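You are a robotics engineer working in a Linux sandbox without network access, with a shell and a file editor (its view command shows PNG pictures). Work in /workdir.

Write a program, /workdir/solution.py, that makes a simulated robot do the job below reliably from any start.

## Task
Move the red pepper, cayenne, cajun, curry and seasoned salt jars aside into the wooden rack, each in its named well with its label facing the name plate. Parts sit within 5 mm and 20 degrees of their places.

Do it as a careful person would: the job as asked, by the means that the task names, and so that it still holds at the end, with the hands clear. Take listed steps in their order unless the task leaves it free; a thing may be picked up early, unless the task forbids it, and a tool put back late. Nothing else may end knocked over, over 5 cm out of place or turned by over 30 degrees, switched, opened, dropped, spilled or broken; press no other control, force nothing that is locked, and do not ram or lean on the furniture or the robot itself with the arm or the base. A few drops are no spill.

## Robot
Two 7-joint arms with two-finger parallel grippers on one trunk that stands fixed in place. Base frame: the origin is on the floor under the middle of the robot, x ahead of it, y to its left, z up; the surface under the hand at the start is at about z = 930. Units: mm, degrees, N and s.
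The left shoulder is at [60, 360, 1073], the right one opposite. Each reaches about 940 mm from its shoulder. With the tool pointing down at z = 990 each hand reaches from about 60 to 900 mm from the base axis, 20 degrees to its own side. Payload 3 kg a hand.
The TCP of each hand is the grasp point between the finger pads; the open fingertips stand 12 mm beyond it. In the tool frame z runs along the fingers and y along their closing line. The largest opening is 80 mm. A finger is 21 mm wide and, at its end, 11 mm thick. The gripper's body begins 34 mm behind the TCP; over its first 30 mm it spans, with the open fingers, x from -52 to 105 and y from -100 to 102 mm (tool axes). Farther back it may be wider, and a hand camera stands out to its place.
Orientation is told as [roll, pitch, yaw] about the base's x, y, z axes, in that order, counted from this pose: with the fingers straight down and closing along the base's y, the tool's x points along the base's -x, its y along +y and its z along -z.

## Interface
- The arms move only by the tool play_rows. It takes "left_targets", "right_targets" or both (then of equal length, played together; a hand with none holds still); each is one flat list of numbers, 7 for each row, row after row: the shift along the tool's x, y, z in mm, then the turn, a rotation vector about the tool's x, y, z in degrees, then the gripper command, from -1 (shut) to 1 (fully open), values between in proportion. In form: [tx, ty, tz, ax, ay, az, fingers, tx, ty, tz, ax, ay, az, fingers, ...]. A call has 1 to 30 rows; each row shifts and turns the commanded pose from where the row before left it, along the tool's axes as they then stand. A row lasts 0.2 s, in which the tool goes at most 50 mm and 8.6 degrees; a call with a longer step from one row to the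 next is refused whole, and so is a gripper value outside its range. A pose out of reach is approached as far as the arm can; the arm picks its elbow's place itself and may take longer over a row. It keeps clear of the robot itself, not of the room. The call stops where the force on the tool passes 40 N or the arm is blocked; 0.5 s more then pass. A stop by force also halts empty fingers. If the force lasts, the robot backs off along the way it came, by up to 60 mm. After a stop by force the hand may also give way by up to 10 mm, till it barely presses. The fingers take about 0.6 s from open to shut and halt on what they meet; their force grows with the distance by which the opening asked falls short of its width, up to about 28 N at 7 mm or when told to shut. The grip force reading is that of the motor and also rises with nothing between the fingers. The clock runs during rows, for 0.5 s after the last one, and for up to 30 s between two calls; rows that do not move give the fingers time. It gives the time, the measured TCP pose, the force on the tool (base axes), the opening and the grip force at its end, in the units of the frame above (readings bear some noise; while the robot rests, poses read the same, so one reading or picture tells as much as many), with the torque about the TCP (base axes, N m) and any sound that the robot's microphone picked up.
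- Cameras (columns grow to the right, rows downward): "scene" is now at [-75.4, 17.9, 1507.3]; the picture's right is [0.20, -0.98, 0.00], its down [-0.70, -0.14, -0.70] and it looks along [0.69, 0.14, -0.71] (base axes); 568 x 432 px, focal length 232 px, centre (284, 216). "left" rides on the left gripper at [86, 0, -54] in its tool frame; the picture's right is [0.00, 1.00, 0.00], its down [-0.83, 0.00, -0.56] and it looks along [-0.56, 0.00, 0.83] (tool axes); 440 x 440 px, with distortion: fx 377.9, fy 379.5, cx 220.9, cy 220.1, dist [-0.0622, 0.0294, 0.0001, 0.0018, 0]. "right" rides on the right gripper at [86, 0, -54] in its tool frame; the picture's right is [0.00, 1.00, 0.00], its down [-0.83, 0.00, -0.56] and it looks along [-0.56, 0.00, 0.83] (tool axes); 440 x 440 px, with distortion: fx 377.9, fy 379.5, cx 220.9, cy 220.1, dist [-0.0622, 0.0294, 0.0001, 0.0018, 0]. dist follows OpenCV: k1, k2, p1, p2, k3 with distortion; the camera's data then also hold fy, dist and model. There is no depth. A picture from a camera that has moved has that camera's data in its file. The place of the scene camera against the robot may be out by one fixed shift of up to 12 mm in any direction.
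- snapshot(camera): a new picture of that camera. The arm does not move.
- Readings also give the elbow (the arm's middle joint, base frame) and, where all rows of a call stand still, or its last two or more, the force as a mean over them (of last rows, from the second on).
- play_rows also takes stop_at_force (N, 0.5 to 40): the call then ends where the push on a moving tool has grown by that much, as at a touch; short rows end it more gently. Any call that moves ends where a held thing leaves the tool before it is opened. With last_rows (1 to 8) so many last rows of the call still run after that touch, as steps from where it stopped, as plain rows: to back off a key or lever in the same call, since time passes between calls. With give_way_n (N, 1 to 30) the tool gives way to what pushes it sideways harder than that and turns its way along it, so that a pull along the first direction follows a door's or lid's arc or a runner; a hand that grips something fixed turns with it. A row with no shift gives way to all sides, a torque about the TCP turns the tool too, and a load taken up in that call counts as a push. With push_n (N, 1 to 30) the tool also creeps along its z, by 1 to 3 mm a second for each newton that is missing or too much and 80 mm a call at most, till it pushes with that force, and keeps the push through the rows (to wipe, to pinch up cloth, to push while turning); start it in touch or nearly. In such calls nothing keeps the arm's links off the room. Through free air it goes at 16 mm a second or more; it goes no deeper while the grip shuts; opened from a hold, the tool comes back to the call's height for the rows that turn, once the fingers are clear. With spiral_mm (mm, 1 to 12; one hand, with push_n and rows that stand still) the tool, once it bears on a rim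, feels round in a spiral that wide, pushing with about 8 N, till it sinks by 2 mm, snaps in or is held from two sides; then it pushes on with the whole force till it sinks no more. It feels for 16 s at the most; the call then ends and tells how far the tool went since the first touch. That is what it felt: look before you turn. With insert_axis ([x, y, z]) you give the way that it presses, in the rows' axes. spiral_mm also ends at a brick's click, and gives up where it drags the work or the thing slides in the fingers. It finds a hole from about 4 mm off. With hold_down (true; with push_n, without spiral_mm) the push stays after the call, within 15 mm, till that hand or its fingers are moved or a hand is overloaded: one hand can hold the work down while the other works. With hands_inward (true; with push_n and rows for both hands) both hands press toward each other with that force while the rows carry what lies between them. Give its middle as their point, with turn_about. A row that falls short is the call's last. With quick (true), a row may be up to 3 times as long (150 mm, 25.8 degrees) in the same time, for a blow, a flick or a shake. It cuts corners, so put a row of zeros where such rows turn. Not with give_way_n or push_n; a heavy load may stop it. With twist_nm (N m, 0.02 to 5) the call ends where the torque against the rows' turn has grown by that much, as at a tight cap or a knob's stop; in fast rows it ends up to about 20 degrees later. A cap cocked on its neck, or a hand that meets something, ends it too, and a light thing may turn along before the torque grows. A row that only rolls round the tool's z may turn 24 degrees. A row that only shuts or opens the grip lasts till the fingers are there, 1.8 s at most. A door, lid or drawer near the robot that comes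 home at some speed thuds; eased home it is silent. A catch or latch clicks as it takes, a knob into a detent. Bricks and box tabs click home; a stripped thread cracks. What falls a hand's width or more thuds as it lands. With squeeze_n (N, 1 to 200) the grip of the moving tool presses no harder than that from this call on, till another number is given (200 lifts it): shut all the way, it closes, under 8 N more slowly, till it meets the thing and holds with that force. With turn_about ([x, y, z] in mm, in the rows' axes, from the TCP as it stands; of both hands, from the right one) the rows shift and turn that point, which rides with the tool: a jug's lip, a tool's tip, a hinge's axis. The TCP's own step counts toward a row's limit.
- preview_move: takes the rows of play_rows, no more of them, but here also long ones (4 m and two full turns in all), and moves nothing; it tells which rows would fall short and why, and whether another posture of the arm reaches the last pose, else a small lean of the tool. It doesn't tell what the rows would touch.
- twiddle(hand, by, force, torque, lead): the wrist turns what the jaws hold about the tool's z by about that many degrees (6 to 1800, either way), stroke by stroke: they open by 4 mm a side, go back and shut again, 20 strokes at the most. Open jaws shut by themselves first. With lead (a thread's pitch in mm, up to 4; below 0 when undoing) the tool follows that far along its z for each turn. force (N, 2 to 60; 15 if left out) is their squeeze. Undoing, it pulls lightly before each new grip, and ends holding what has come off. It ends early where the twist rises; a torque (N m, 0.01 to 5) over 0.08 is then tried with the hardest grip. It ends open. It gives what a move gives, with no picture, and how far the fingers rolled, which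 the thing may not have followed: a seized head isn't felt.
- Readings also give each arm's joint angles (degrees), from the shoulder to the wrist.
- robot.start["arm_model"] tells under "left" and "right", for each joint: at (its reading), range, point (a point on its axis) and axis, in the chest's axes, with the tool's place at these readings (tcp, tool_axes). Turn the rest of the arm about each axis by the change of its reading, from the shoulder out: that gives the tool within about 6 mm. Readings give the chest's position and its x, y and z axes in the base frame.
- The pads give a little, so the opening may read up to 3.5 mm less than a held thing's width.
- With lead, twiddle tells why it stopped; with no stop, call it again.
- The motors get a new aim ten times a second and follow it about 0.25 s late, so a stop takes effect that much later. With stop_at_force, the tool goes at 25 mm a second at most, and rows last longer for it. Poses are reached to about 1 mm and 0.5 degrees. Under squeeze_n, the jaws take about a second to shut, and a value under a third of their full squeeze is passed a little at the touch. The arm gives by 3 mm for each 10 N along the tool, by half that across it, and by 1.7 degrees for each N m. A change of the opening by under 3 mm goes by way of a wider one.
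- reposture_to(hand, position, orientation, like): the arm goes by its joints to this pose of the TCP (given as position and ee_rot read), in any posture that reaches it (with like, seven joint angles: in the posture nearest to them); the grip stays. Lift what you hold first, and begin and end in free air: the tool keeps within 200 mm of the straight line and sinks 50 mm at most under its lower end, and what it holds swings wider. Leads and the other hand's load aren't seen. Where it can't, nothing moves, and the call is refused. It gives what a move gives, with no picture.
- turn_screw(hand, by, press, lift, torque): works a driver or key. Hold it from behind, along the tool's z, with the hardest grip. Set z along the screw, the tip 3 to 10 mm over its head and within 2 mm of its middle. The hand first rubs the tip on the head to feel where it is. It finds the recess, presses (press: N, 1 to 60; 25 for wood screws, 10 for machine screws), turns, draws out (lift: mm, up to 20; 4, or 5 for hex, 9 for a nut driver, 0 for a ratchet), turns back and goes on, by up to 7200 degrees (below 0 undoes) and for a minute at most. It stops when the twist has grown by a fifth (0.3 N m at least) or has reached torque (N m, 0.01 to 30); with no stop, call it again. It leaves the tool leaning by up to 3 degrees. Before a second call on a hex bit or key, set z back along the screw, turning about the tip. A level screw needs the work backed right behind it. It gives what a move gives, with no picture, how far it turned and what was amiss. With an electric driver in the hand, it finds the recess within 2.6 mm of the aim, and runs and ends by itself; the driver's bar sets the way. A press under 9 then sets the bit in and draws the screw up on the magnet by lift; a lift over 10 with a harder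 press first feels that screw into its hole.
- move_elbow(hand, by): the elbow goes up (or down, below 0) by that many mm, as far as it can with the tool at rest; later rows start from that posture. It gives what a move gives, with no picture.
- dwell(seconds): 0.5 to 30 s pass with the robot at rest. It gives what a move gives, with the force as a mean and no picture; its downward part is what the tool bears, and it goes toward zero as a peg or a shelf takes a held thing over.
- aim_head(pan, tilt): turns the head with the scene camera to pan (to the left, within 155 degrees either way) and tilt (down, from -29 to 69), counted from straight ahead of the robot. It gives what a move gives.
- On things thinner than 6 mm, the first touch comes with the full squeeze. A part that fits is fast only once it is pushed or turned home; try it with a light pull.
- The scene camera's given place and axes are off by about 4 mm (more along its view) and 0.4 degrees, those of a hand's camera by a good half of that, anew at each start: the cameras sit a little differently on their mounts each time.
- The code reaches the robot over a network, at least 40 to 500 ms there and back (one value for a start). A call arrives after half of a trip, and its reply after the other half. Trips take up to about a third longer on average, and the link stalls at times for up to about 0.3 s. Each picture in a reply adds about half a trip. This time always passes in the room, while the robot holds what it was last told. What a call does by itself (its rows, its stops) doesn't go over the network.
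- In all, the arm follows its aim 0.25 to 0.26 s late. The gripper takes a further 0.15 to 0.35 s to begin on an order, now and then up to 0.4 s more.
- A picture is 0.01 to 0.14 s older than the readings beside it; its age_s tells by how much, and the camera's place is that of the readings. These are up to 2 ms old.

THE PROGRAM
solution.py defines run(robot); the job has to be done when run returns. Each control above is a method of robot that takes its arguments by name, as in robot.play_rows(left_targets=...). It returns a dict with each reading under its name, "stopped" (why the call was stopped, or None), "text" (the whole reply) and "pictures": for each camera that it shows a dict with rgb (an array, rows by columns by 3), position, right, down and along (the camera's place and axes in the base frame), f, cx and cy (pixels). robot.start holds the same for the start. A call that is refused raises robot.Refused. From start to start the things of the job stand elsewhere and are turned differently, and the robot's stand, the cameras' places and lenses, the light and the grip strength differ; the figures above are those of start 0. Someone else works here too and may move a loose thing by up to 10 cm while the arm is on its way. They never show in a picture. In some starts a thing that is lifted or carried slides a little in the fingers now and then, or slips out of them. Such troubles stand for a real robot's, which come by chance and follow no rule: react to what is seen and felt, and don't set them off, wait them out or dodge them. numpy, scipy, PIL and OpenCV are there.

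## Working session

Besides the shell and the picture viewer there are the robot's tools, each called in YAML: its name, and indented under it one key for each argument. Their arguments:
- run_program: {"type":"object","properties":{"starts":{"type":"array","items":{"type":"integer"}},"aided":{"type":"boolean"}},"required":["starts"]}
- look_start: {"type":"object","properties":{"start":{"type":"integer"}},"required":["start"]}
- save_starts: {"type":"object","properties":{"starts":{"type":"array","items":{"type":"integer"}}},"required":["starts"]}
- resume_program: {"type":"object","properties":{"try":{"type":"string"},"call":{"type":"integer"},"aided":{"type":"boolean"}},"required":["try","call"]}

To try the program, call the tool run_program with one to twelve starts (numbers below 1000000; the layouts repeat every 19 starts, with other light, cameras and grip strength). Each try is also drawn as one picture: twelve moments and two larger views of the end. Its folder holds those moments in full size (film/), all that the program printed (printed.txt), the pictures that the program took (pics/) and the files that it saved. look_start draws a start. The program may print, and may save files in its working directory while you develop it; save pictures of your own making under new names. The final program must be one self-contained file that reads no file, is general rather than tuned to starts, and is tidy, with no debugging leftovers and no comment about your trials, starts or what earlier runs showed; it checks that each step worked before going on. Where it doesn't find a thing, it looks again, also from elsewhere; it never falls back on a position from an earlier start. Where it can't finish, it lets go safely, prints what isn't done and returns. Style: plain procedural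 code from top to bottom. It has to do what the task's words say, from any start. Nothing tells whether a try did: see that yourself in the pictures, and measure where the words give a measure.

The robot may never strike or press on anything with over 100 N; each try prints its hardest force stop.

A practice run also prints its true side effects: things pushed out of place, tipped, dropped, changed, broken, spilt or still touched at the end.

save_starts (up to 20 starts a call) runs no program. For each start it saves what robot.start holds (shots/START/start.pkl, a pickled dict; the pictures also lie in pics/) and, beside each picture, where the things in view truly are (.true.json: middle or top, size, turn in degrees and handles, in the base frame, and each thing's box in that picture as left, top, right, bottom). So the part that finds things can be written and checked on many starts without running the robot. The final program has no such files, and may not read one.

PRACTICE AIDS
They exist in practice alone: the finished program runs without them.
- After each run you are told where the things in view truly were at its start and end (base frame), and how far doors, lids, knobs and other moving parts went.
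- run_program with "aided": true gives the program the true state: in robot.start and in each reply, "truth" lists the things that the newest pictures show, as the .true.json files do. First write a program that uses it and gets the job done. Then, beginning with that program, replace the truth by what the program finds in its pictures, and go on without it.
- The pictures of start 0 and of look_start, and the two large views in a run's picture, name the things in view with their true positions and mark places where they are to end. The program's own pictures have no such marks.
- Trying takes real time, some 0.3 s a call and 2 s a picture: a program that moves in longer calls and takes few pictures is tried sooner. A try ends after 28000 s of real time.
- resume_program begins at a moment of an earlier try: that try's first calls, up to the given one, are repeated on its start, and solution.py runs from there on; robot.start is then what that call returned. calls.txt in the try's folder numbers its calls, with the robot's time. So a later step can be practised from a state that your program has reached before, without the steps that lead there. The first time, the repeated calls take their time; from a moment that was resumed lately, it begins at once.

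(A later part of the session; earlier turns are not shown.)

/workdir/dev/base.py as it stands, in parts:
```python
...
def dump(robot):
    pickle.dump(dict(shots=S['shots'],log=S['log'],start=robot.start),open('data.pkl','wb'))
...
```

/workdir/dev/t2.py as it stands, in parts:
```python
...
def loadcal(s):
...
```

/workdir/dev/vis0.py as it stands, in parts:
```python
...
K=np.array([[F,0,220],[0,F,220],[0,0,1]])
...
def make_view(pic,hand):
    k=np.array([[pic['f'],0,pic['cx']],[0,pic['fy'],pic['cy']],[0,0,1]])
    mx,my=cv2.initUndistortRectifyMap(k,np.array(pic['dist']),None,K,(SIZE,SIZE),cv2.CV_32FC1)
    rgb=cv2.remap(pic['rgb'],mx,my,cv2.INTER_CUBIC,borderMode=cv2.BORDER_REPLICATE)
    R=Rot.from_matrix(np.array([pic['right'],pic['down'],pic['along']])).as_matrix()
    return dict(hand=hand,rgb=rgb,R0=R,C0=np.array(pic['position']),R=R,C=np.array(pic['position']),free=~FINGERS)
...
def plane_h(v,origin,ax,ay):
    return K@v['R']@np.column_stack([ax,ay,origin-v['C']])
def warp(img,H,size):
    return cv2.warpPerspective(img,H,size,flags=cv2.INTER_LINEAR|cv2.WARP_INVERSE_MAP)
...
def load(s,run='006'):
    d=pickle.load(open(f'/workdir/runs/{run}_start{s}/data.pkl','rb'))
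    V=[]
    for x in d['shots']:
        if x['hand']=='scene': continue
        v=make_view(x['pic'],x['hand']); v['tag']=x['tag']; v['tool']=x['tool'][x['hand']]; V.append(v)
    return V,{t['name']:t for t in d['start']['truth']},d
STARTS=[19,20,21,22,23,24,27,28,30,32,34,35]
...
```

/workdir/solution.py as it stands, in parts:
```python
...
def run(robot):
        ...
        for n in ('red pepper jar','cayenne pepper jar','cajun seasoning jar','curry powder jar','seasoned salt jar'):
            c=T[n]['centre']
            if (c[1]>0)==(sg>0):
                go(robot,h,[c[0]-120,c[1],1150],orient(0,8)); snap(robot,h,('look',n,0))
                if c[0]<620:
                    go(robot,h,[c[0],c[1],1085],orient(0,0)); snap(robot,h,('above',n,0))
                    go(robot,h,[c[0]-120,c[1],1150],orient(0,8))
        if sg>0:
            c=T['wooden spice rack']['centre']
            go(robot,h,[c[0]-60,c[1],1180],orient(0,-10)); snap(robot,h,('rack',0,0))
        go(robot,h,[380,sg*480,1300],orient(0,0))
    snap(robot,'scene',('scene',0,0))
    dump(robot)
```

View /workdir/dev/t.png

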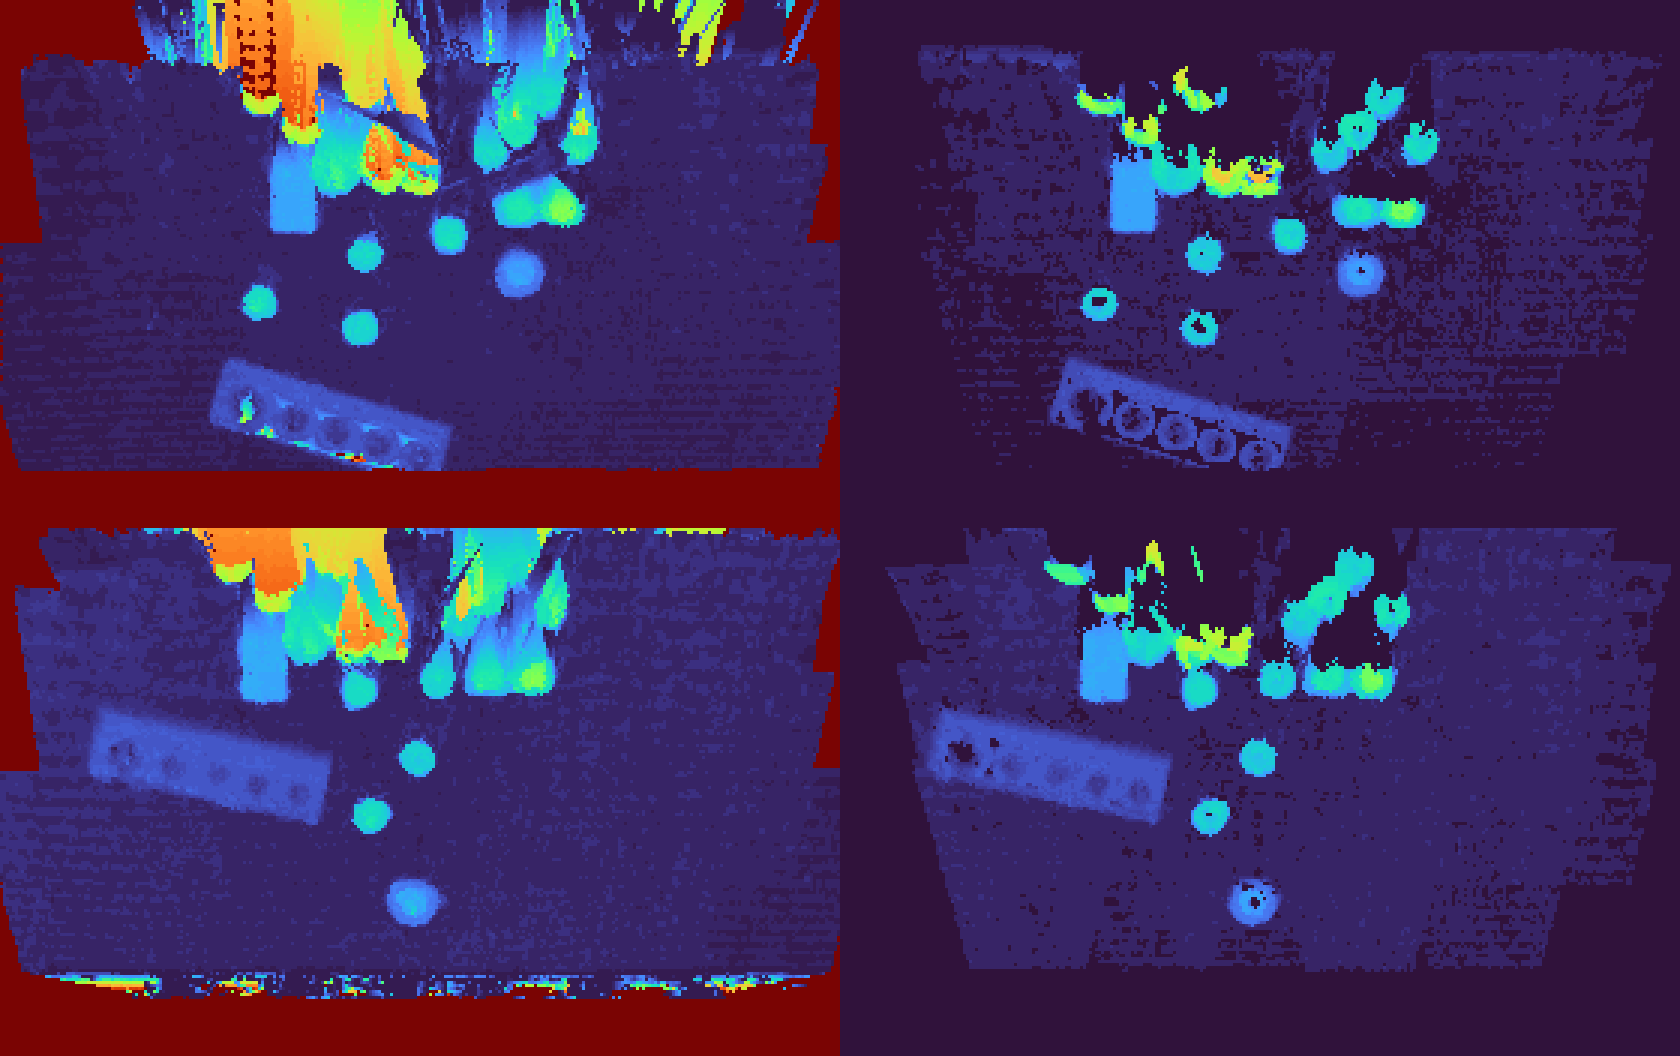

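View /workdir/dev/t2.png

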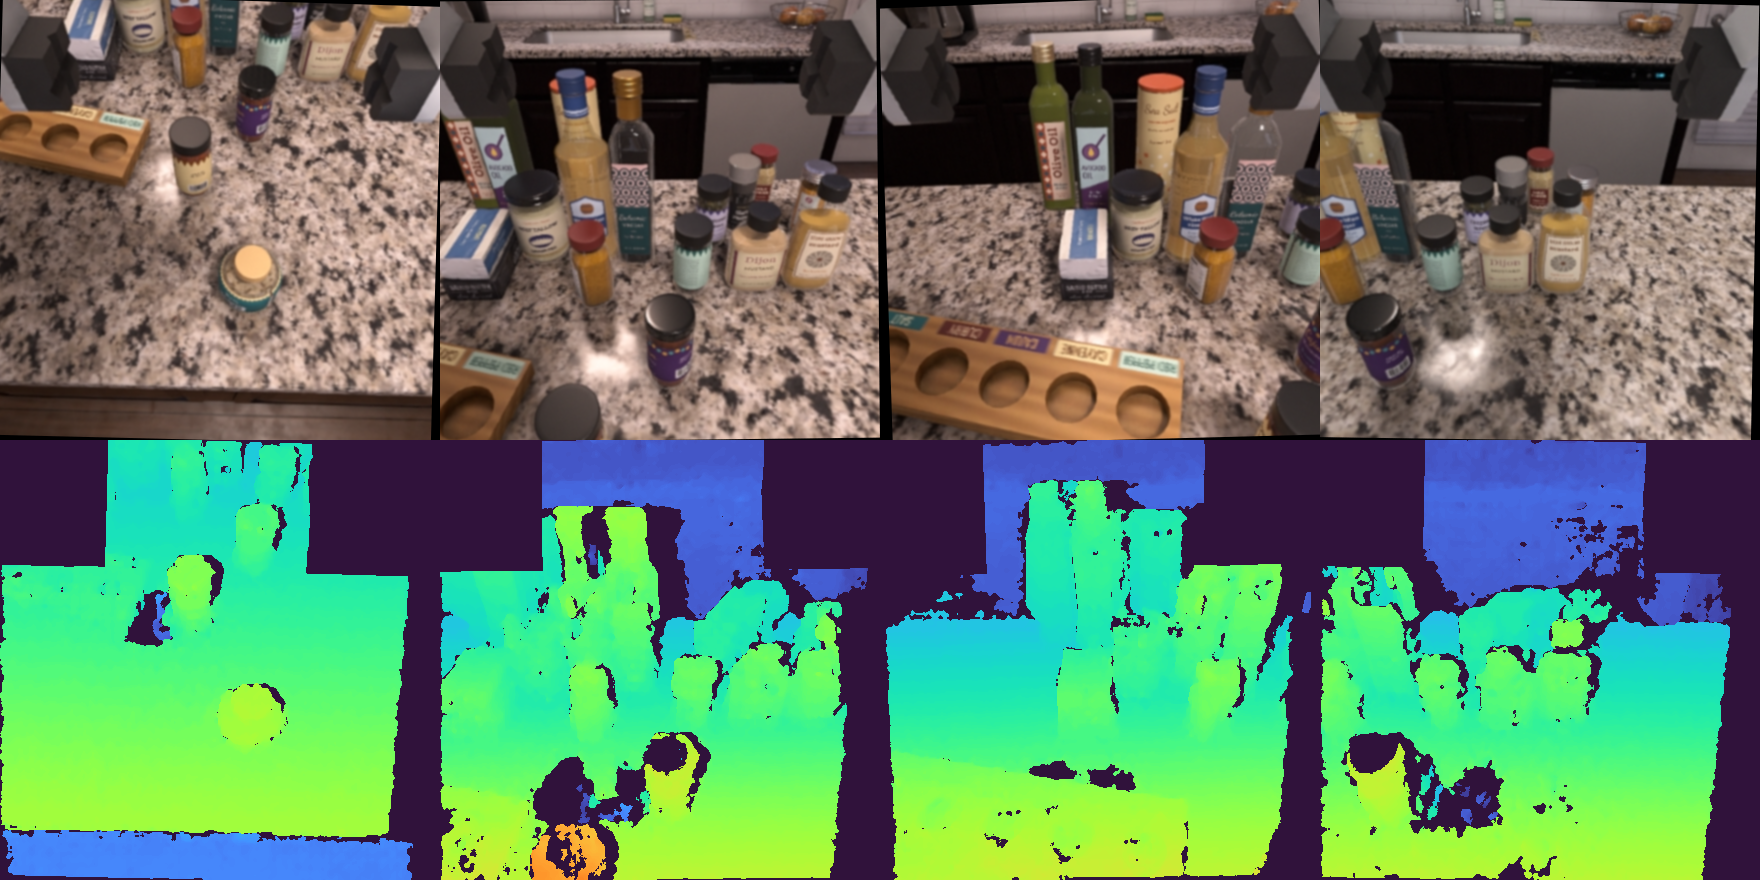

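```bash
cd /workdir; cat > dev/t3.py <<'E'
import sys; sys.path.insert(0,'dev')
from t2 import *
px=.5; W,Hh=840,280
def rackwarp(v,c,yaw,z=956,px=px,size=(W,Hh)):
    ax=np.array([np.cos(yaw),np.sin(yaw),0]); ay=np.array([np.sin(yaw),-np.cos(yaw),0])
    o=np.array([c[0],c[1],z])-ax*px*(size[0]-1)/2-ay*px*(size[1]-1)/2
    H=plane_h(v,o,ax*px,ay*px)
    return warp(v['rgb'].astype('f4')/np.median(v['rgb'][v['free']],0).astype('f4')*128,H,size),cv2.erode(warp(v['free'].astype('f4'),H,size),np.ones((5,5)))>.99
acc=[];
for s in STARTS:
    if s in(24,27,32): continue
    V,T,d=loadcal(s); t=T['wooden spice rack']
    a=0;n=0
    for v in V:
        if np.hypot(*(v['C'][:2]-t['centre'][:2]))>330 or v['tag'][0] in('look','above'): continue
        im,m=rackwarp(v,t['centre'],np.radians(t['yaw'])); a=a+im*m[...,None]; n=n+m
    acc.append(a/np.maximum(n,1)[...,None])
# align
ref=acc[0]
for it in range(2):
    al=[];Ws=[]
    mask=np.zeros((Hh,W),'u1'); mask[34:-34,36:-36]=1
    for a in acc:
        Wm=np.eye(2,3,dtype='f4')
        cc,Wm=cv2.findTransformECC(ref.mean(2).astype('f4'),a.mean(2).astype('f4'),Wm,cv2.MOTION_EUCLIDEAN,(3,100,1e-5),mask,5)
        Ws.append(Wm)
    mW=np.mean(Ws,0)
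    for a,Wm in zip(acc,Ws):
        Wn=(np.vstack([Wm,[0,0,1]])@np.linalg.inv(np.vstack([mW,[0,0,1]])))[:2]
        al.append(cv2.warpAffine(a,Wn,(W,Hh),flags=cv2.INTER_LINEAR|cv2.WARP_INVERSE_MAP))
        if it: print(((Wn@[W/2,Hh/2,1]-[W/2,Hh/2])*px).round(2),np.degrees(Wn[1,0]).round(2))
    ref=np.median(al,0)
np.save('dev/rack.npy',ref)
im=cv2.resize(np.clip(ref,0,255).astype('u1'),None,fx=2,fy=2,interpolation=cv2.INTER_CUBIC)
for x in range(-200,201,10):
    im[::4,int(W+x*4)]=(255,255,255); 
    if x%20==0: cv2.putText(im,str(x),(int(W+x*4),15),0,.4,(255,0,0))
for y in range(-60,61,10):
    im[int(Hh+y*4),::4]=255; cv2.putText(im,str(y),(0,int(Hh+y*4)),0,.4,(255,0,0))
cv2.imwrite('dev/t.png',im[:,:,::-1])
g=cv2.GaussianBlur(ref.mean(2).astype('f4'),(0,0),1)
from scipy.optimize import minimize
th=np.linspace(0,2*np.pi,120)
def f(x):
    S=lambda r: ni.map_coordinates(g,[(x[1]+r*np.sin(th))/px+(Hh-1)/2,(x[0]+r*np.cos(th))/px+(W-1)/2],order=3)
    return -(S(x[2]+.6)-S(x[2]-.6)).mean()
for x in (-151,-83,-14,55,139):
    best=min((minimize(f,[x+dx,y,r],method='Nelder-Mead') for y in(-12,-9) for dx in(-2,1) for r in ((26,28) if x<100 else (36,38))),key=lambda r:r.fun)
    print(best.x.round(2),best.fun)
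E
python3 dev/t3.py
```

```text
[ 0.76 -1.09] 0.07
[-0.7  0.5] -0.0
[-0.91  1.41] -0.01
[-0.2  -1.19] 0.19
[0.96 0.21] -0.09
[-0.67  0.98] -0.18
[-1.45  0.29] 0.32
[ 1.74 -0.71] -0.11
[ 0.48 -0.41] -0.2
[-156.07   -8.91   25.83] -32.2407112121582
[-84.11  -9.22  25.82] -32.37476348876953
[-12.17  -9.52  25.8 ] -30.97762680053711
[59.78 -9.81 27.58] -28.335363388061523
[143.82 -10.1   36.5 ] -25.96708106994629
```

View /workdir/dev/t.png

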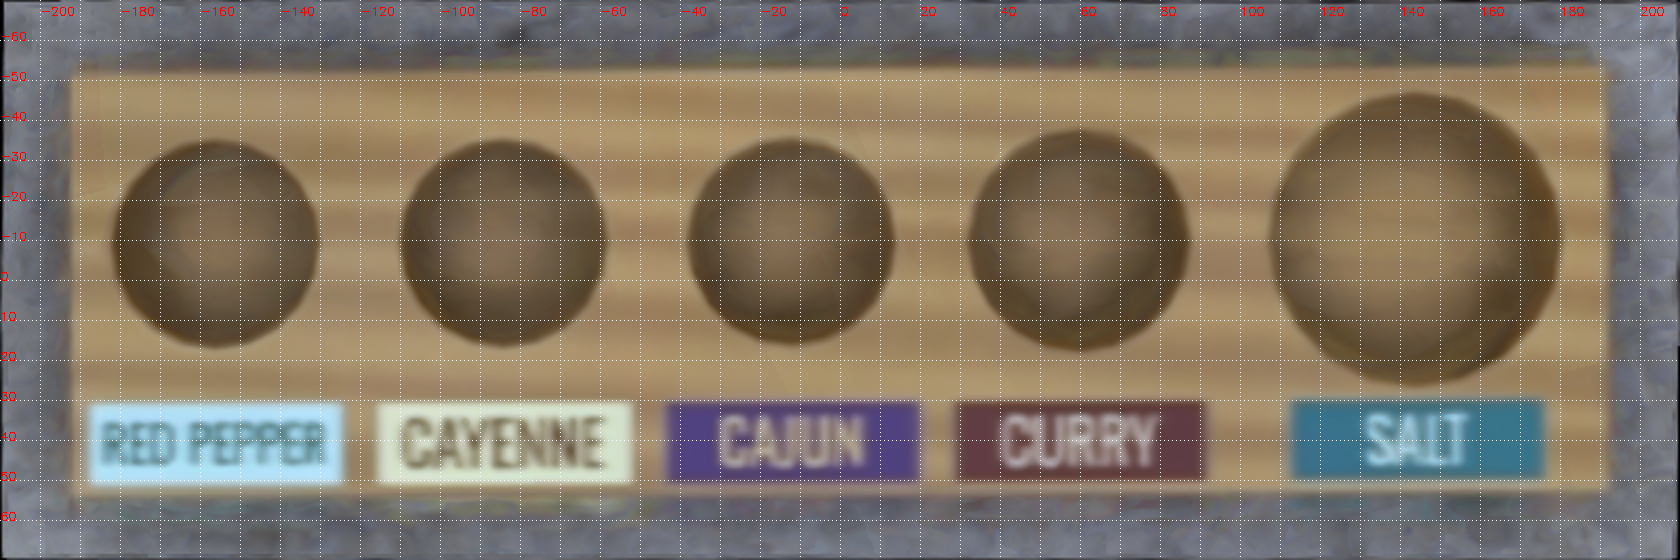

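```bash
cd /workdir; cat > dev/t4.py <<'E'
import sys; sys.path.insert(0,'dev')
from t2 import *
np.set_printoptions(linewidth=220,suppress=True,precision=2)
def logc(rgb): 
    l=np.log(rgb.astype('f4')+12); return np.stack([l.mean(-1),l[...,0]-l[...,1],l[...,2]-l[...,1]],-1)
for s in STARTS:
    V,T,d=loadcal(s)
    for h in('left','right'):
        m=np.array([np.median(logc(v['rgb'][:300]).reshape(-1,3),0) for v in V if v['hand']==h])
        sd=np.median([np.percentile(logc(v['rgb'][:300]).reshape(-1,3),84,axis=0)-np.percentile(logc(v['rgb'][:300]).reshape(-1,3),16,axis=0) for v in V if v['hand']==h],0)/2
        cols=[]
        for n,z,r in(('red pepper jar',45,24),('cayenne pepper jar',45,24),('cajun seasoning jar',45,24),('curry powder jar',72,22),('seasoned salt jar',25,34)):
            c=np.array(T[n]['centre']); o=[]
            for v in V:
                if v['hand']!=h: continue
                u=v['C']-c; u[2]=0; 
                if np.linalg.norm(u)<150: continue
                u/=np.linalg.norm(u); P=np.array([c[0],c[1],930+z])+u*r
                q=K@v['R']@(P-v['C']); q=(q[:2]/q[2]).astype(int)
                if q.min()>5 and q.max()<434 and v['free'][q[1],q[0]]: o.append(np.median(logc(v['rgb'][q[1]-4:q[1]+5,q[0]-4:q[0]+5]).reshape(-1,3),0))
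            cols.append(np.median(o,0)-np.median(m,0) if o else np.full(3,np.nan))
        print(s,h[0],np.median(m,0),m.std(0),sd,*cols)
E
python3 dev/t4.py | sed 's/0\././g; s/  */ /g'
```

```text
19 l [ 4.77 .1 -.02] [.08 .02 .02] [.31 .06 .06] [ .42 -.2 -.05] [ .39 .03 -.25] [-.48 .18 .43] [-.17 .21 -.51] [-.46 -.44 .05]
19 r [4.79 .08 .02] [.09 . . ] [.26 .02 .03] [ .38 -.2 -.05] [ .27 .02 -.24] [-.42 .19 .44] [-.19 .22 -.5 ] [-.31 -.41 .02]
20 l [ 4.98 .12 -.1 ] [.08 .01 .01] [.29 .05 .09] [-.19 -.18 -.05] [ .02 .03 -.25] [-1.05 .08 -.26] [-.72 .25 -.63] [-.85 -.52 .06]
20 r [ 4.99 .17 -.14] [.11 .01 . ] [.32 .02 .03] [ .04 -.21 -.03] [ .03 .02 -.25] [-.79 .25 .54] [-.44 .25 -.71] [-.87 -.42 .03]
21 l [ 4.82 .17 -.09] [.1 .01 .01] [.43 .06 .05] [ .16 -.22 .02] [ .14 .01 -.22] [-.6 .26 .63] [-.38 .23 -.59] [-.55 -.3 .1 ]
21 r [ 4.93 .11 -.07] [.07 . . ] [.4 .02 .02] [ .09 -.22 . ] [-.09 .04 -.22] [-.75 .22 .53] [-.48 .25 -.78] [-.71 -.47 .09]
22 l [ 4.8 .12 -.02] [.07 .01 .01] [.36 .07 .07] [ .11 -.19 -.06] [ .14 .02 -.26] [-.51 .2 .48] [-.38 .27 -.79] [-.18 -.19 .04]
22 r [ 4.88 .15 -.04] [.08 . . ] [.29 .02 .02] [ .15 -.18 -.05] [ .02 .03 -.26] [-.75 .23 .5 ] [-.24 .24 -.66] [-.41 -.32 .04]
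23 l [ 4.71 .12 -.05] [.05 .01 .01] [.35 .04 .05] [ .39 -.2 -.02] [ .35 .01 -.23] [-.49 .27 .62] [ .12 .11 -.41] [-.81 -.53 .07]
23 r [ 4.79 .14 -.06] [.1 .01 .01] [.3 .02 .03] [ .39 -.22 -.02] [-.82 -.03 .02] [-.43 .23 .55] [-.02 .22 -.68] [-.28 -.5 .07]
24 l [ 4.87 .04 -.05] [.08 . . ] [.35 .03 .05] [ .29 -.21 -.01] [ .11 .02 -.22] [-.54 .24 .55] [-.17 .21 -.66] [-.57 -.67 .1 ]
24 r [ 4.94 .09 -.03] [.08 . . ] [.26 .02 .02] [-.94 -.1 . ] [-.04 .02 -.23] [-.67 .29 .66] [-.3 .23 -.57] [-.34 -.26 -.03]
27 l [ 4.84 .12 -.04] [.07 .01 .01] [.37 .05 .04] [ .28 -.2 -.04] [ .3 .02 -.23] [-.56 .22 .43] [-.21 .25 -.81] [-.44 -.46 .04]
27 r [ 4.74 .13 -.04] [.07 . .01] [.35 .03 .04] [ .33 -.19 -.03] [ .32 .03 -.25] [-.39 .2 .5 ] [-.11 .23 -.64] [-.41 -.52 .07]
28 l [ 4.86 .14 -.08] [.1 .02 .02] [.38 .04 .05] [ .28 -.21 -.01] [ .27 .01 -.21] [-.57 .25 .59] [-.26 .16 -.33] [-.56 -.5 .06]
28 r [ 5.02 .13 -.05] [.06 . . ] [.35 .03 .03] [ .27 -.21 -.02] [ .21 .01 -.22] [-.51 .2 .48] [-.25 .22 -.61] [-.59 -.62 .1 ]
30 l [ 4.92 .1 -.09] [.06 .02 .02] [.28 .05 .06] [ .41 -.21 .02] [ .42 -.03 -.16] [-.67 .23 .46] [-.82 -.02 -. ] [-.24 -.6 .12]
30 r [ 4.86 .1 -.08] [.08 . .01] [.3 .02 .03] [ .31 -.22 -.01] [ .29 .02 -.2 ] [-.11 .21 .58] [ .12 .17 -.5 ] [-.46 -.51 .08]
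32 l [ 4.89 .13 -.07] [.05 .01 .01] [.38 .09 .08] [ .46 -.21 -.04] [ .29 .02 -.25] [-.37 .24 .45] [-.22 .27 -.81] [-.45 -.62 .06]
32 r [ 4.82 .15 -.07] [.06 . . ] [.32 .03 .03] [ .19 -.19 -.04] [ .25 .02 -.26] [-.38 .19 .43] [-.03 .17 -.44] [-.25 -.35 . ]
34 l [ 4.97 .14 -.1 ] [.06 . .01] [.3 .05 .08] [-.13 -.18 -.03] [ .14 .02 -.24] [-.03 .05 .07] [-.5 .28 -.78] [-.41 -.42 -. ]
34 r [ 4.91 .1 -.06] [.07 . . ] [.31 .02 .03] [ .17 -.2 -.03] [-.04 .01 -.25] [-.55 .26 .46] [-.13 .2 -.57] [-.42 -.39 .02]
35 l [ 4.98 .08 -.04] [.14 .02 .01] [.37 .09 .1 ] [ .22 -.21 -.03] [ .21 .03 -.24] [-.6 .22 .49] [-.6 .28 -.93] [-.56 -.43 .03]
35 r [ 4.99 .07 -.04] [.09 .01 .01] [.37 .03 .04] [ .3 -.21 -.03] [ .2 .03 -.25] [-.57 .27 .6 ] [-.24 .24 -.71] [-.29 -.17 .05]
```

```bash
cd /workdir; cat > dev/jar0.py <<'E'
import sys; sys.path.insert(0,'/workdir/dev')
from t2 import *
COLS=96; STEP=1.5
OUT={'red pepper':[(24,9,24,84),(24.3,91,24.3,106)],
 'cayenne':[(24,9,24,84),(24.3,91,24.3,106)],
 'cajun':[(21.5,3,21.5,15),(23.7,18,23.7,78),(23.7,91,23.7,103)],
 'curry':[(1,4,1,79),(22,79,18,88),(22.3,99,22.3,112.5),(22,113,4,113)],
 'seasoned salt':[(33,2.5,34.6,8.5),(34.6,8.5,34.6,41.5),(34.6,41.5,32,47.5),(18.8,61.5,18.8,73.5),(18.5,74,3.5,74)]}
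TRUE={'red pepper':'red pepper jar','cayenne':'cayenne pepper jar','cajun':'cajun seasoning jar','curry':'curry powder jar','seasoned salt':'seasoned salt jar'}
def surface(outline):
    th=2*np.pi*np.arange(COLS)/COLS
    P=[];N=[];A=[]
    for r0,z0,r1,z1 in outline:
        L=np.hypot(r1-r0,z1-z0); n=int(round(L/STEP))
        for t in (np.arange(n)+.5)/n:
            r=np.full(COLS,r0+(r1-r0)*t); face=th
            if r0==1:
                faces=np.arange(8)*np.pi/4; dist=np.tile([23.4,24.,21.5,24.],2)
                rr=dist[:,None]/np.maximum(np.cos(th-faces[:,None]),1e-6); r=rr.min(0); face=faces[rr.argmin(0)]
            P.append(np.stack([r*np.cos(th),r*np.sin(th),np.full(COLS,z0+(z1-z0)*t)],-1))
            N.append(np.stack([np.cos(face)*(z1-z0)/L,np.sin(face)*(z1-z0)/L,np.full(COLS,(r0-r1)/L)],-1))
            A.append(r*2*np.pi/COLS*L/n/np.cos(th-face))
    return [np.array(x,'f4') for x in(P,N,A)]
def logc(rgb): 
    l=np.log(rgb.astype('f4')+12); return np.stack([l.mean(-1),l[...,0]-l[...,1],l[...,2]-l[...,1]],-1)
def unlog(c):
    g=c[...,0]-(c[...,1]+c[...,2])/3
    return np.clip(np.exp(np.stack([g+c[...,1],g,g+c[...,2]],-1)+4.75)-12,0,255).astype('u1')
def Rz(a): return Rot.from_euler('z',a,degrees=True).as_matrix()
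def look(v,img,P,N,t,R):
    M=v['R']@R; o=v['R']@(t-v['C'])
    Q=P@M.T.astype('f4')+o.astype('f4'); n=N@M.T.astype('f4')
    d=np.linalg.norm(Q,axis=-1); cos=-(Q*n).sum(-1)/d
    u=Q[...,0]/Q[...,2]*F+220; w=Q[...,1]/Q[...,2]*F+220
    ok=cv2.remap(v['free'].astype('u1'),u,w,cv2.INTER_NEAREST)>0
    return cv2.remap(img,u,w,cv2.INTER_LINEAR,borderMode=cv2.BORDER_REPLICATE),np.maximum(cos,0)*ok,d
E
cat > dev/t5.py <<'E'
import sys; sys.path.insert(0,'dev')
from jar0 import *
from scipy.optimize import minimize
tex={};ims=[]
DZ={'red pepper':2.7,'cayenne':2.5,'cajun':3.5,'curry':4,'seasoned salt':2.5}
for s in (7,6):
    d=pickle.load(open(f'runs/004_start{s}/data.pkl','rb')); T={t['name']:t for t in d['start']['truth']}
    for n,tn in TRUE.items():
        sh=[x for x in d['shots'] if x['tag'][0]==tn]
        if not sh: continue
        p,R=[x for x in sh if x['tag'][1]=='grasped'][0]['tool']['right']
        tj=R.T@(np.array([p[0],p[1],930])-p); Rj=R.T@Rz(T[tn]['yaw']-90)
        P,N,A=surface(OUT[n]); V=[]
        for x in sh:
            if x['tag'][1]!='side': continue
            v=make_view(x['pic'],'left'); l=logc(cv2.GaussianBlur(v['rgb'],(0,0),.6)); 
            v['log']=l-np.median(l[:130].reshape(-1,3),0); v['tool']=x['tool']['right']; V.append(v)
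        lab=(P[:,0,2]>12)&(P[:,0,2]<(72 if 'salt' not in n else 47))
        def get(x):
            o=[look(v,v['log'],P,N,v['tool'][0]+v['tool'][1]@(tj+[x[2],x[3],0])+[x[0],x[1],DZ[n]],v['tool'][1]@Rj) for v in V]
            c=np.array([a[0] for a in o]); w=np.array([np.clip(a[1]-.45,0,1)**2 for a in o])[...,None]
            return c,w
        def f(x):
            c,w=get(x); hp=np.array([a-cv2.GaussianBlur(a,(0,0),3) for a in c])
            m=(hp*w).sum(0)/(w.sum(0)+1e-6)
            return ((hp-m)**2*w)[:,lab].sum()/(hp**2*w)[:,lab].sum()+.002*x[1]**2
        r=minimize(f,np.zeros(4),method='Powell',options=dict(xtol=.02,ftol=1e-3)); print(n,r.x.round(2),r.fun)
        c,w=get(r.x); tex[n]=(c*w).sum(0)/(w.sum(0)+1e-9)
        im=unlog(tex[n]+[.5,0,0])[::-1]; ims.append(np.pad(np.roll(im,48,1),((0,80-len(im)),(0,2),(0,0))))
pickle.dump(tex,open('dev/tex0.pkl','wb'))
cv2.imwrite('dev/t.png',cv2.resize(np.hstack(ims),None,fx=3.5,fy=3.5,interpolation=cv2.INTER_CUBIC)[:,:,::-1])
E
python3 dev/t5.py
```

```text
red pepper [ 2.12 -1.15 -0.65 -0.03] 0.059837651395239576
cayenne [ 2.63 -0.62  0.27  0.13] 0.04965701988218351
cajun [0.2  0.41 0.27 0.13] 0.06454440818391392
curry [-1.76  0.76 -0.6  -0.52] 0.3490070541541798
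seasoned salt [-0.73  0.21 -0.98 -0.2 ] 0.07533681525122074
```

View /workdir/dev/t.png

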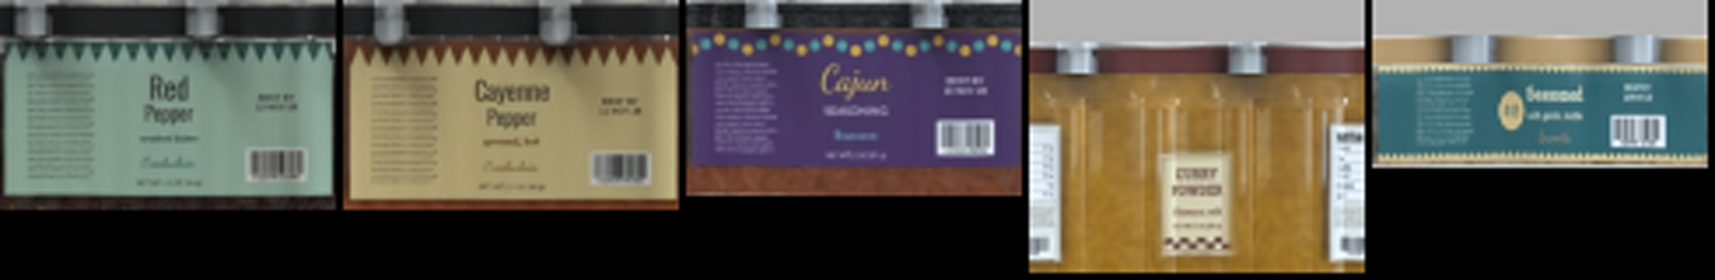

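```bash
cd /workdir; cat > dev/t6.py <<'E'
import sys; sys.path.insert(0,'dev')
from jar0 import *
from scipy.optimize import minimize
def prep(V):
    for h in('left','right'):
        W=[v for v in V if v['hand']==h]
        for v in W: v['log']=logc(cv2.GaussianBlur(v['rgb'],(0,0),.7))
        g=np.median([np.median(v['log'][:300:4,::4].reshape(-1,3),0) for v in W],0)
        for v in W: v['log']=(v['log']-g).astype('f4')
if __name__=='__main__':
    tex0=pickle.load(open('dev/tex0.pkl','rb'))
    acc={n:[] for n in TRUE}
    for s in STARTS:
        V,T,d=loadcal(s); prep(V)
        for n,tn in TRUE.items():
            P,N,A=surface(OUT[n]); t=np.array(T[tn]['centre'][:2]+[930.]); R=Rz(T[tn]['yaw']-90)
            lab=(P[:,0,2]>10)&(P[:,0,2]<(70 if 'salt' not in n else 47))
            t0=tex0[n]; hp0=(t0-cv2.GaussianBlur(t0,(0,0),3))[lab]*[1,2,2]
            for v in V:
                if np.linalg.norm(v['C']-t)>470: continue
                def get(x):
                    c,cos,dd=look(v,v['log'],P,N,t+x[0]*v['R'][0]+x[1]*v['R'][1],R); return c,np.clip(cos-.25,0,1),dd
                c,w,dd=get([0,0])
                if (w[lab]>0).mean()<.25: continue
                def f(x):
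                    c,w,_=get(x); hp=(c-cv2.GaussianBlur(c,(0,0),3))[lab]*[1,2,2]; w=w[lab][...,None]
                    return -(hp*hp0*w).sum()/np.sqrt((hp*hp*w).sum()*(hp0*hp0*w).sum())
                r=minimize(f,[0,0],method='Nelder-Mead',options=dict(initial_simplex=[[0,0],[1,0],[0,1]],xatol=.1,fatol=.01))
                if r.fun<-.45 and abs(r.x).max()<5 and (n!='curry' or r.fun<-.5):
                    c,w,dd=get(r.x); acc[n].append((c,w*(300/dd)**2,r.x,r.fun,v['tag'][0]))
    tex={};ims=[]
    for n in TRUE:
        c=np.array([a[0] for a in acc[n]]); w=np.array([a[1] for a in acc[n]])[...,None]
        print(n,len(c),np.median([a[2] for a in acc[n]],0),np.std([a[2] for a in acc[n]],0),np.median([a[3] for a in acc[n]]),w.sum(0).min())
        m=(c*w).sum(0)/(w.sum(0)+1e-9)
        for it in range(4):
            e=c-m; gain=(e[...,:1]*w).sum((1,2),keepdims=True)/w.sum((1,2),keepdims=True); cc=c-gain*[1,0,0]
            e=((cc-m)/[.3,.08,.08])**2; ww=w/(1+e.sum(-1,keepdims=True)/3)**2
            m=(cc*ww).sum(0)/(ww.sum(0)+1e-9)
        tex[n]=m.astype('f4'); sd=np.sqrt(((cc-m)**2*w).sum(0)/(w.sum(0)+1e-9))
        ims.append(np.vstack([np.pad(np.roll(im[::-1],48,1),((0,80-len(im)),(0,2),(0,0))) for im in (unlog(m+[.1,0,0]),np.clip(sd*[400,1500,1500],0,255).astype('u1'))]))
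    pickle.dump(tex,open('dev/tex1.pkl','wb'))
    cv2.imwrite('dev/t.png',cv2.resize(np.hstack(ims),None,fx=3.5,fy=3.5,interpolation=cv2.INTER_CUBIC)[:,:,::-1])
E
time python3 dev/t6.py
```

```text
red pepper 44 [-0.46609497  0.73654175] [1.00568909 0.76165948] -0.759090030262157 0.7047356
cayenne 30 [-0.08482361  1.05747986] [0.99629663 0.70186961] -0.7336638138527811 0.86262935
cajun 52 [0.40307045 1.60031128] [0.8379493  0.82875434] -0.819338953537753 0.36328733
curry 31 [-1.69351196  1.61334229] [1.20227195 1.15956039] -0.6438394513882274 0.88667846
seasoned salt 36 [-0.26487732  1.64867401] [1.27522723 0.73886004] -0.8530257651361466 0.15207577
real	0m23.409s
user	0m15.838s
sys	0m7.358s
```

View /workdir/dev/t.png

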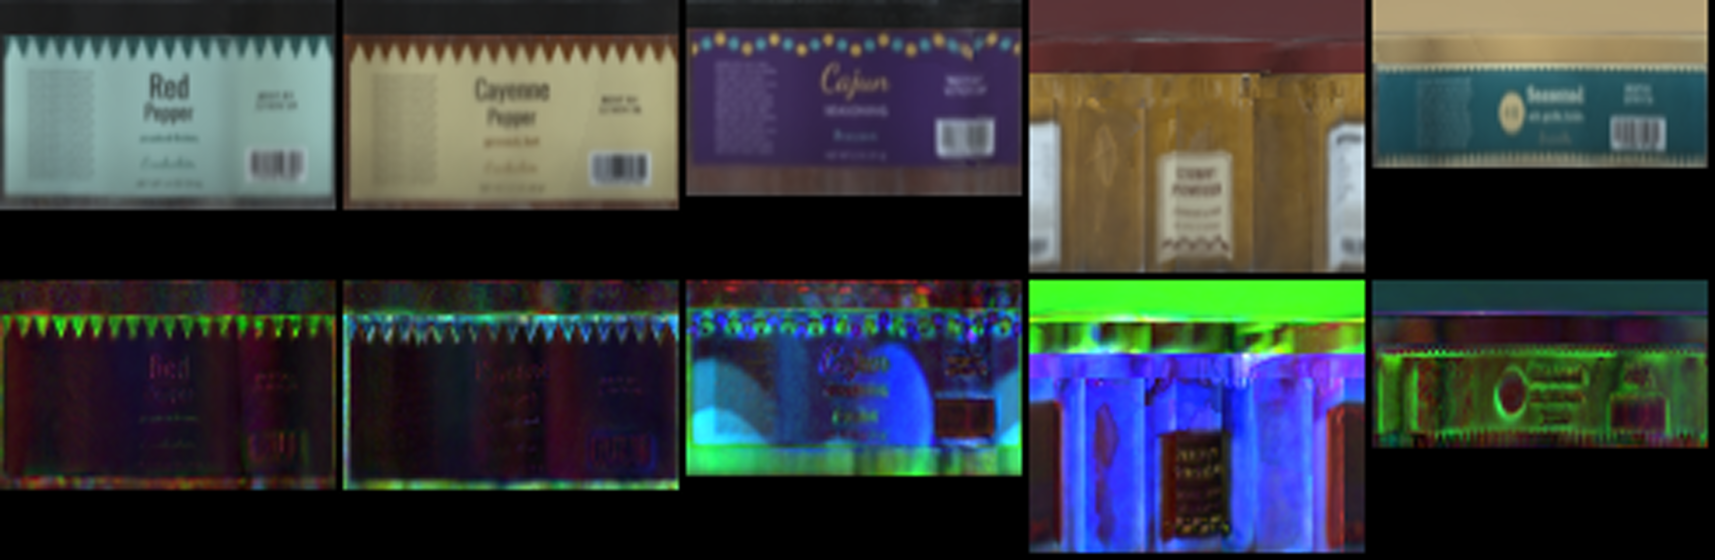

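```bash
cd /workdir; python3 - <<'E'
import sys; sys.path.insert(0,'dev')
from jar0 import *
np.set_printoptions(precision=2,suppress=True)
r=np.load('dev/rack.npy'); l=logc(r)-logc(np.array([128.,128,128]))
def at(x0,x1,y0,y1): return np.median(l[int(140+2*y0):int(140+2*y1),int(420+2*x0):int(420+2*x1)].reshape(-1,3),0)
print('wood',at(-180,100,-50,-38),at(-180,100,20,28),'well',at(-170,-140,-25,5))
for x in(-156,-84,-12,60,144):
    print(x,at(x-29,x+29,32,34.5),at(x-30,x+30,32,49))
    g=np.linalg.norm(np.gradient(cv2.GaussianBlur(l,(0,0),1)[205:235].mean(0),axis=0),axis=1); xs=(np.arange(840)-419.5)/2
    e=[xs[(abs(xs-(x+s*32))<3)][g[(abs(xs-(x+s*32))<3)].argmax()] for s in(-1,1)]
    g=np.linalg.norm(np.gradient(cv2.GaussianBlur(l,(0,0),1)[:,420+2*x-50:420+2*x+50].mean(1),axis=0),axis=1); ys=(np.arange(280)-139.5)/2
    print('   ',e,[(np.sum((ys*g**6)[abs(ys-y)<2.2])/np.sum((g**6)[abs(ys-y)<2.2])).round(2) for y in(30.5,50.5)])
tex=pickle.load(open('dev/tex1.pkl','rb'))
for n,t in tex.items():
    P,N,A=surface(OUT[n]); print(n,t.shape,np.median(t[(P[:,0,2]>20)&(P[:,0,2]<45)].reshape(-1,3),0),np.median(t[-3:].reshape(-1,3),0))
E
```

```text
wood [ 0.03  0.15 -0.28] [ 0.05  0.14 -0.27] well [-0.3   0.16 -0.24]
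-156 [ 0.48 -0.21  0.09] [ 0.34 -0.26  0.09]
    [np.float64(-188.25), np.float64(-123.75)] [np.float64(30.52), np.float64(51.48)]
-84 [ 0.48 -0.04 -0.09] [ 0.3  -0.01 -0.12]
    [np.float64(-115.75), np.float64(-51.75)] [np.float64(30.42), np.float64(51.25)]
-12 [-0.34  0.18  0.42] [-0.26  0.17  0.35]
    [np.float64(-42.75), np.float64(19.75)] [np.float64(30.67), np.float64(50.37)]
60 [-0.47  0.33  0.  ] [-0.31  0.26  0.  ]
    [np.float64(29.25), np.float64(91.25)] [np.float64(30.43), np.float64(50.06)]
144 [-0.24 -0.51  0.13] [-0.23 -0.5   0.14]
    [np.float64(113.75), np.float64(175.75)] [np.float64(30.3), np.float64(49.48)]
red pepper (60, 96, 3) [ 0.18 -0.21 -0.02] [-1.08 -0.02  0.02]
cayenne (60, 96, 3) [ 0.14  0.02 -0.24] [-1.09 -0.02  0.02]
cajun (56, 96, 3) [-0.58  0.22  0.48] [-1.03 -0.05  0.02]
curry (78, 96, 3) [-0.24  0.17 -0.34] [-0.51  0.46  0.04]
seasoned salt (48, 96, 3) [-0.42 -0.57  0.08] [ 0.25  0.1  -0.26]
```

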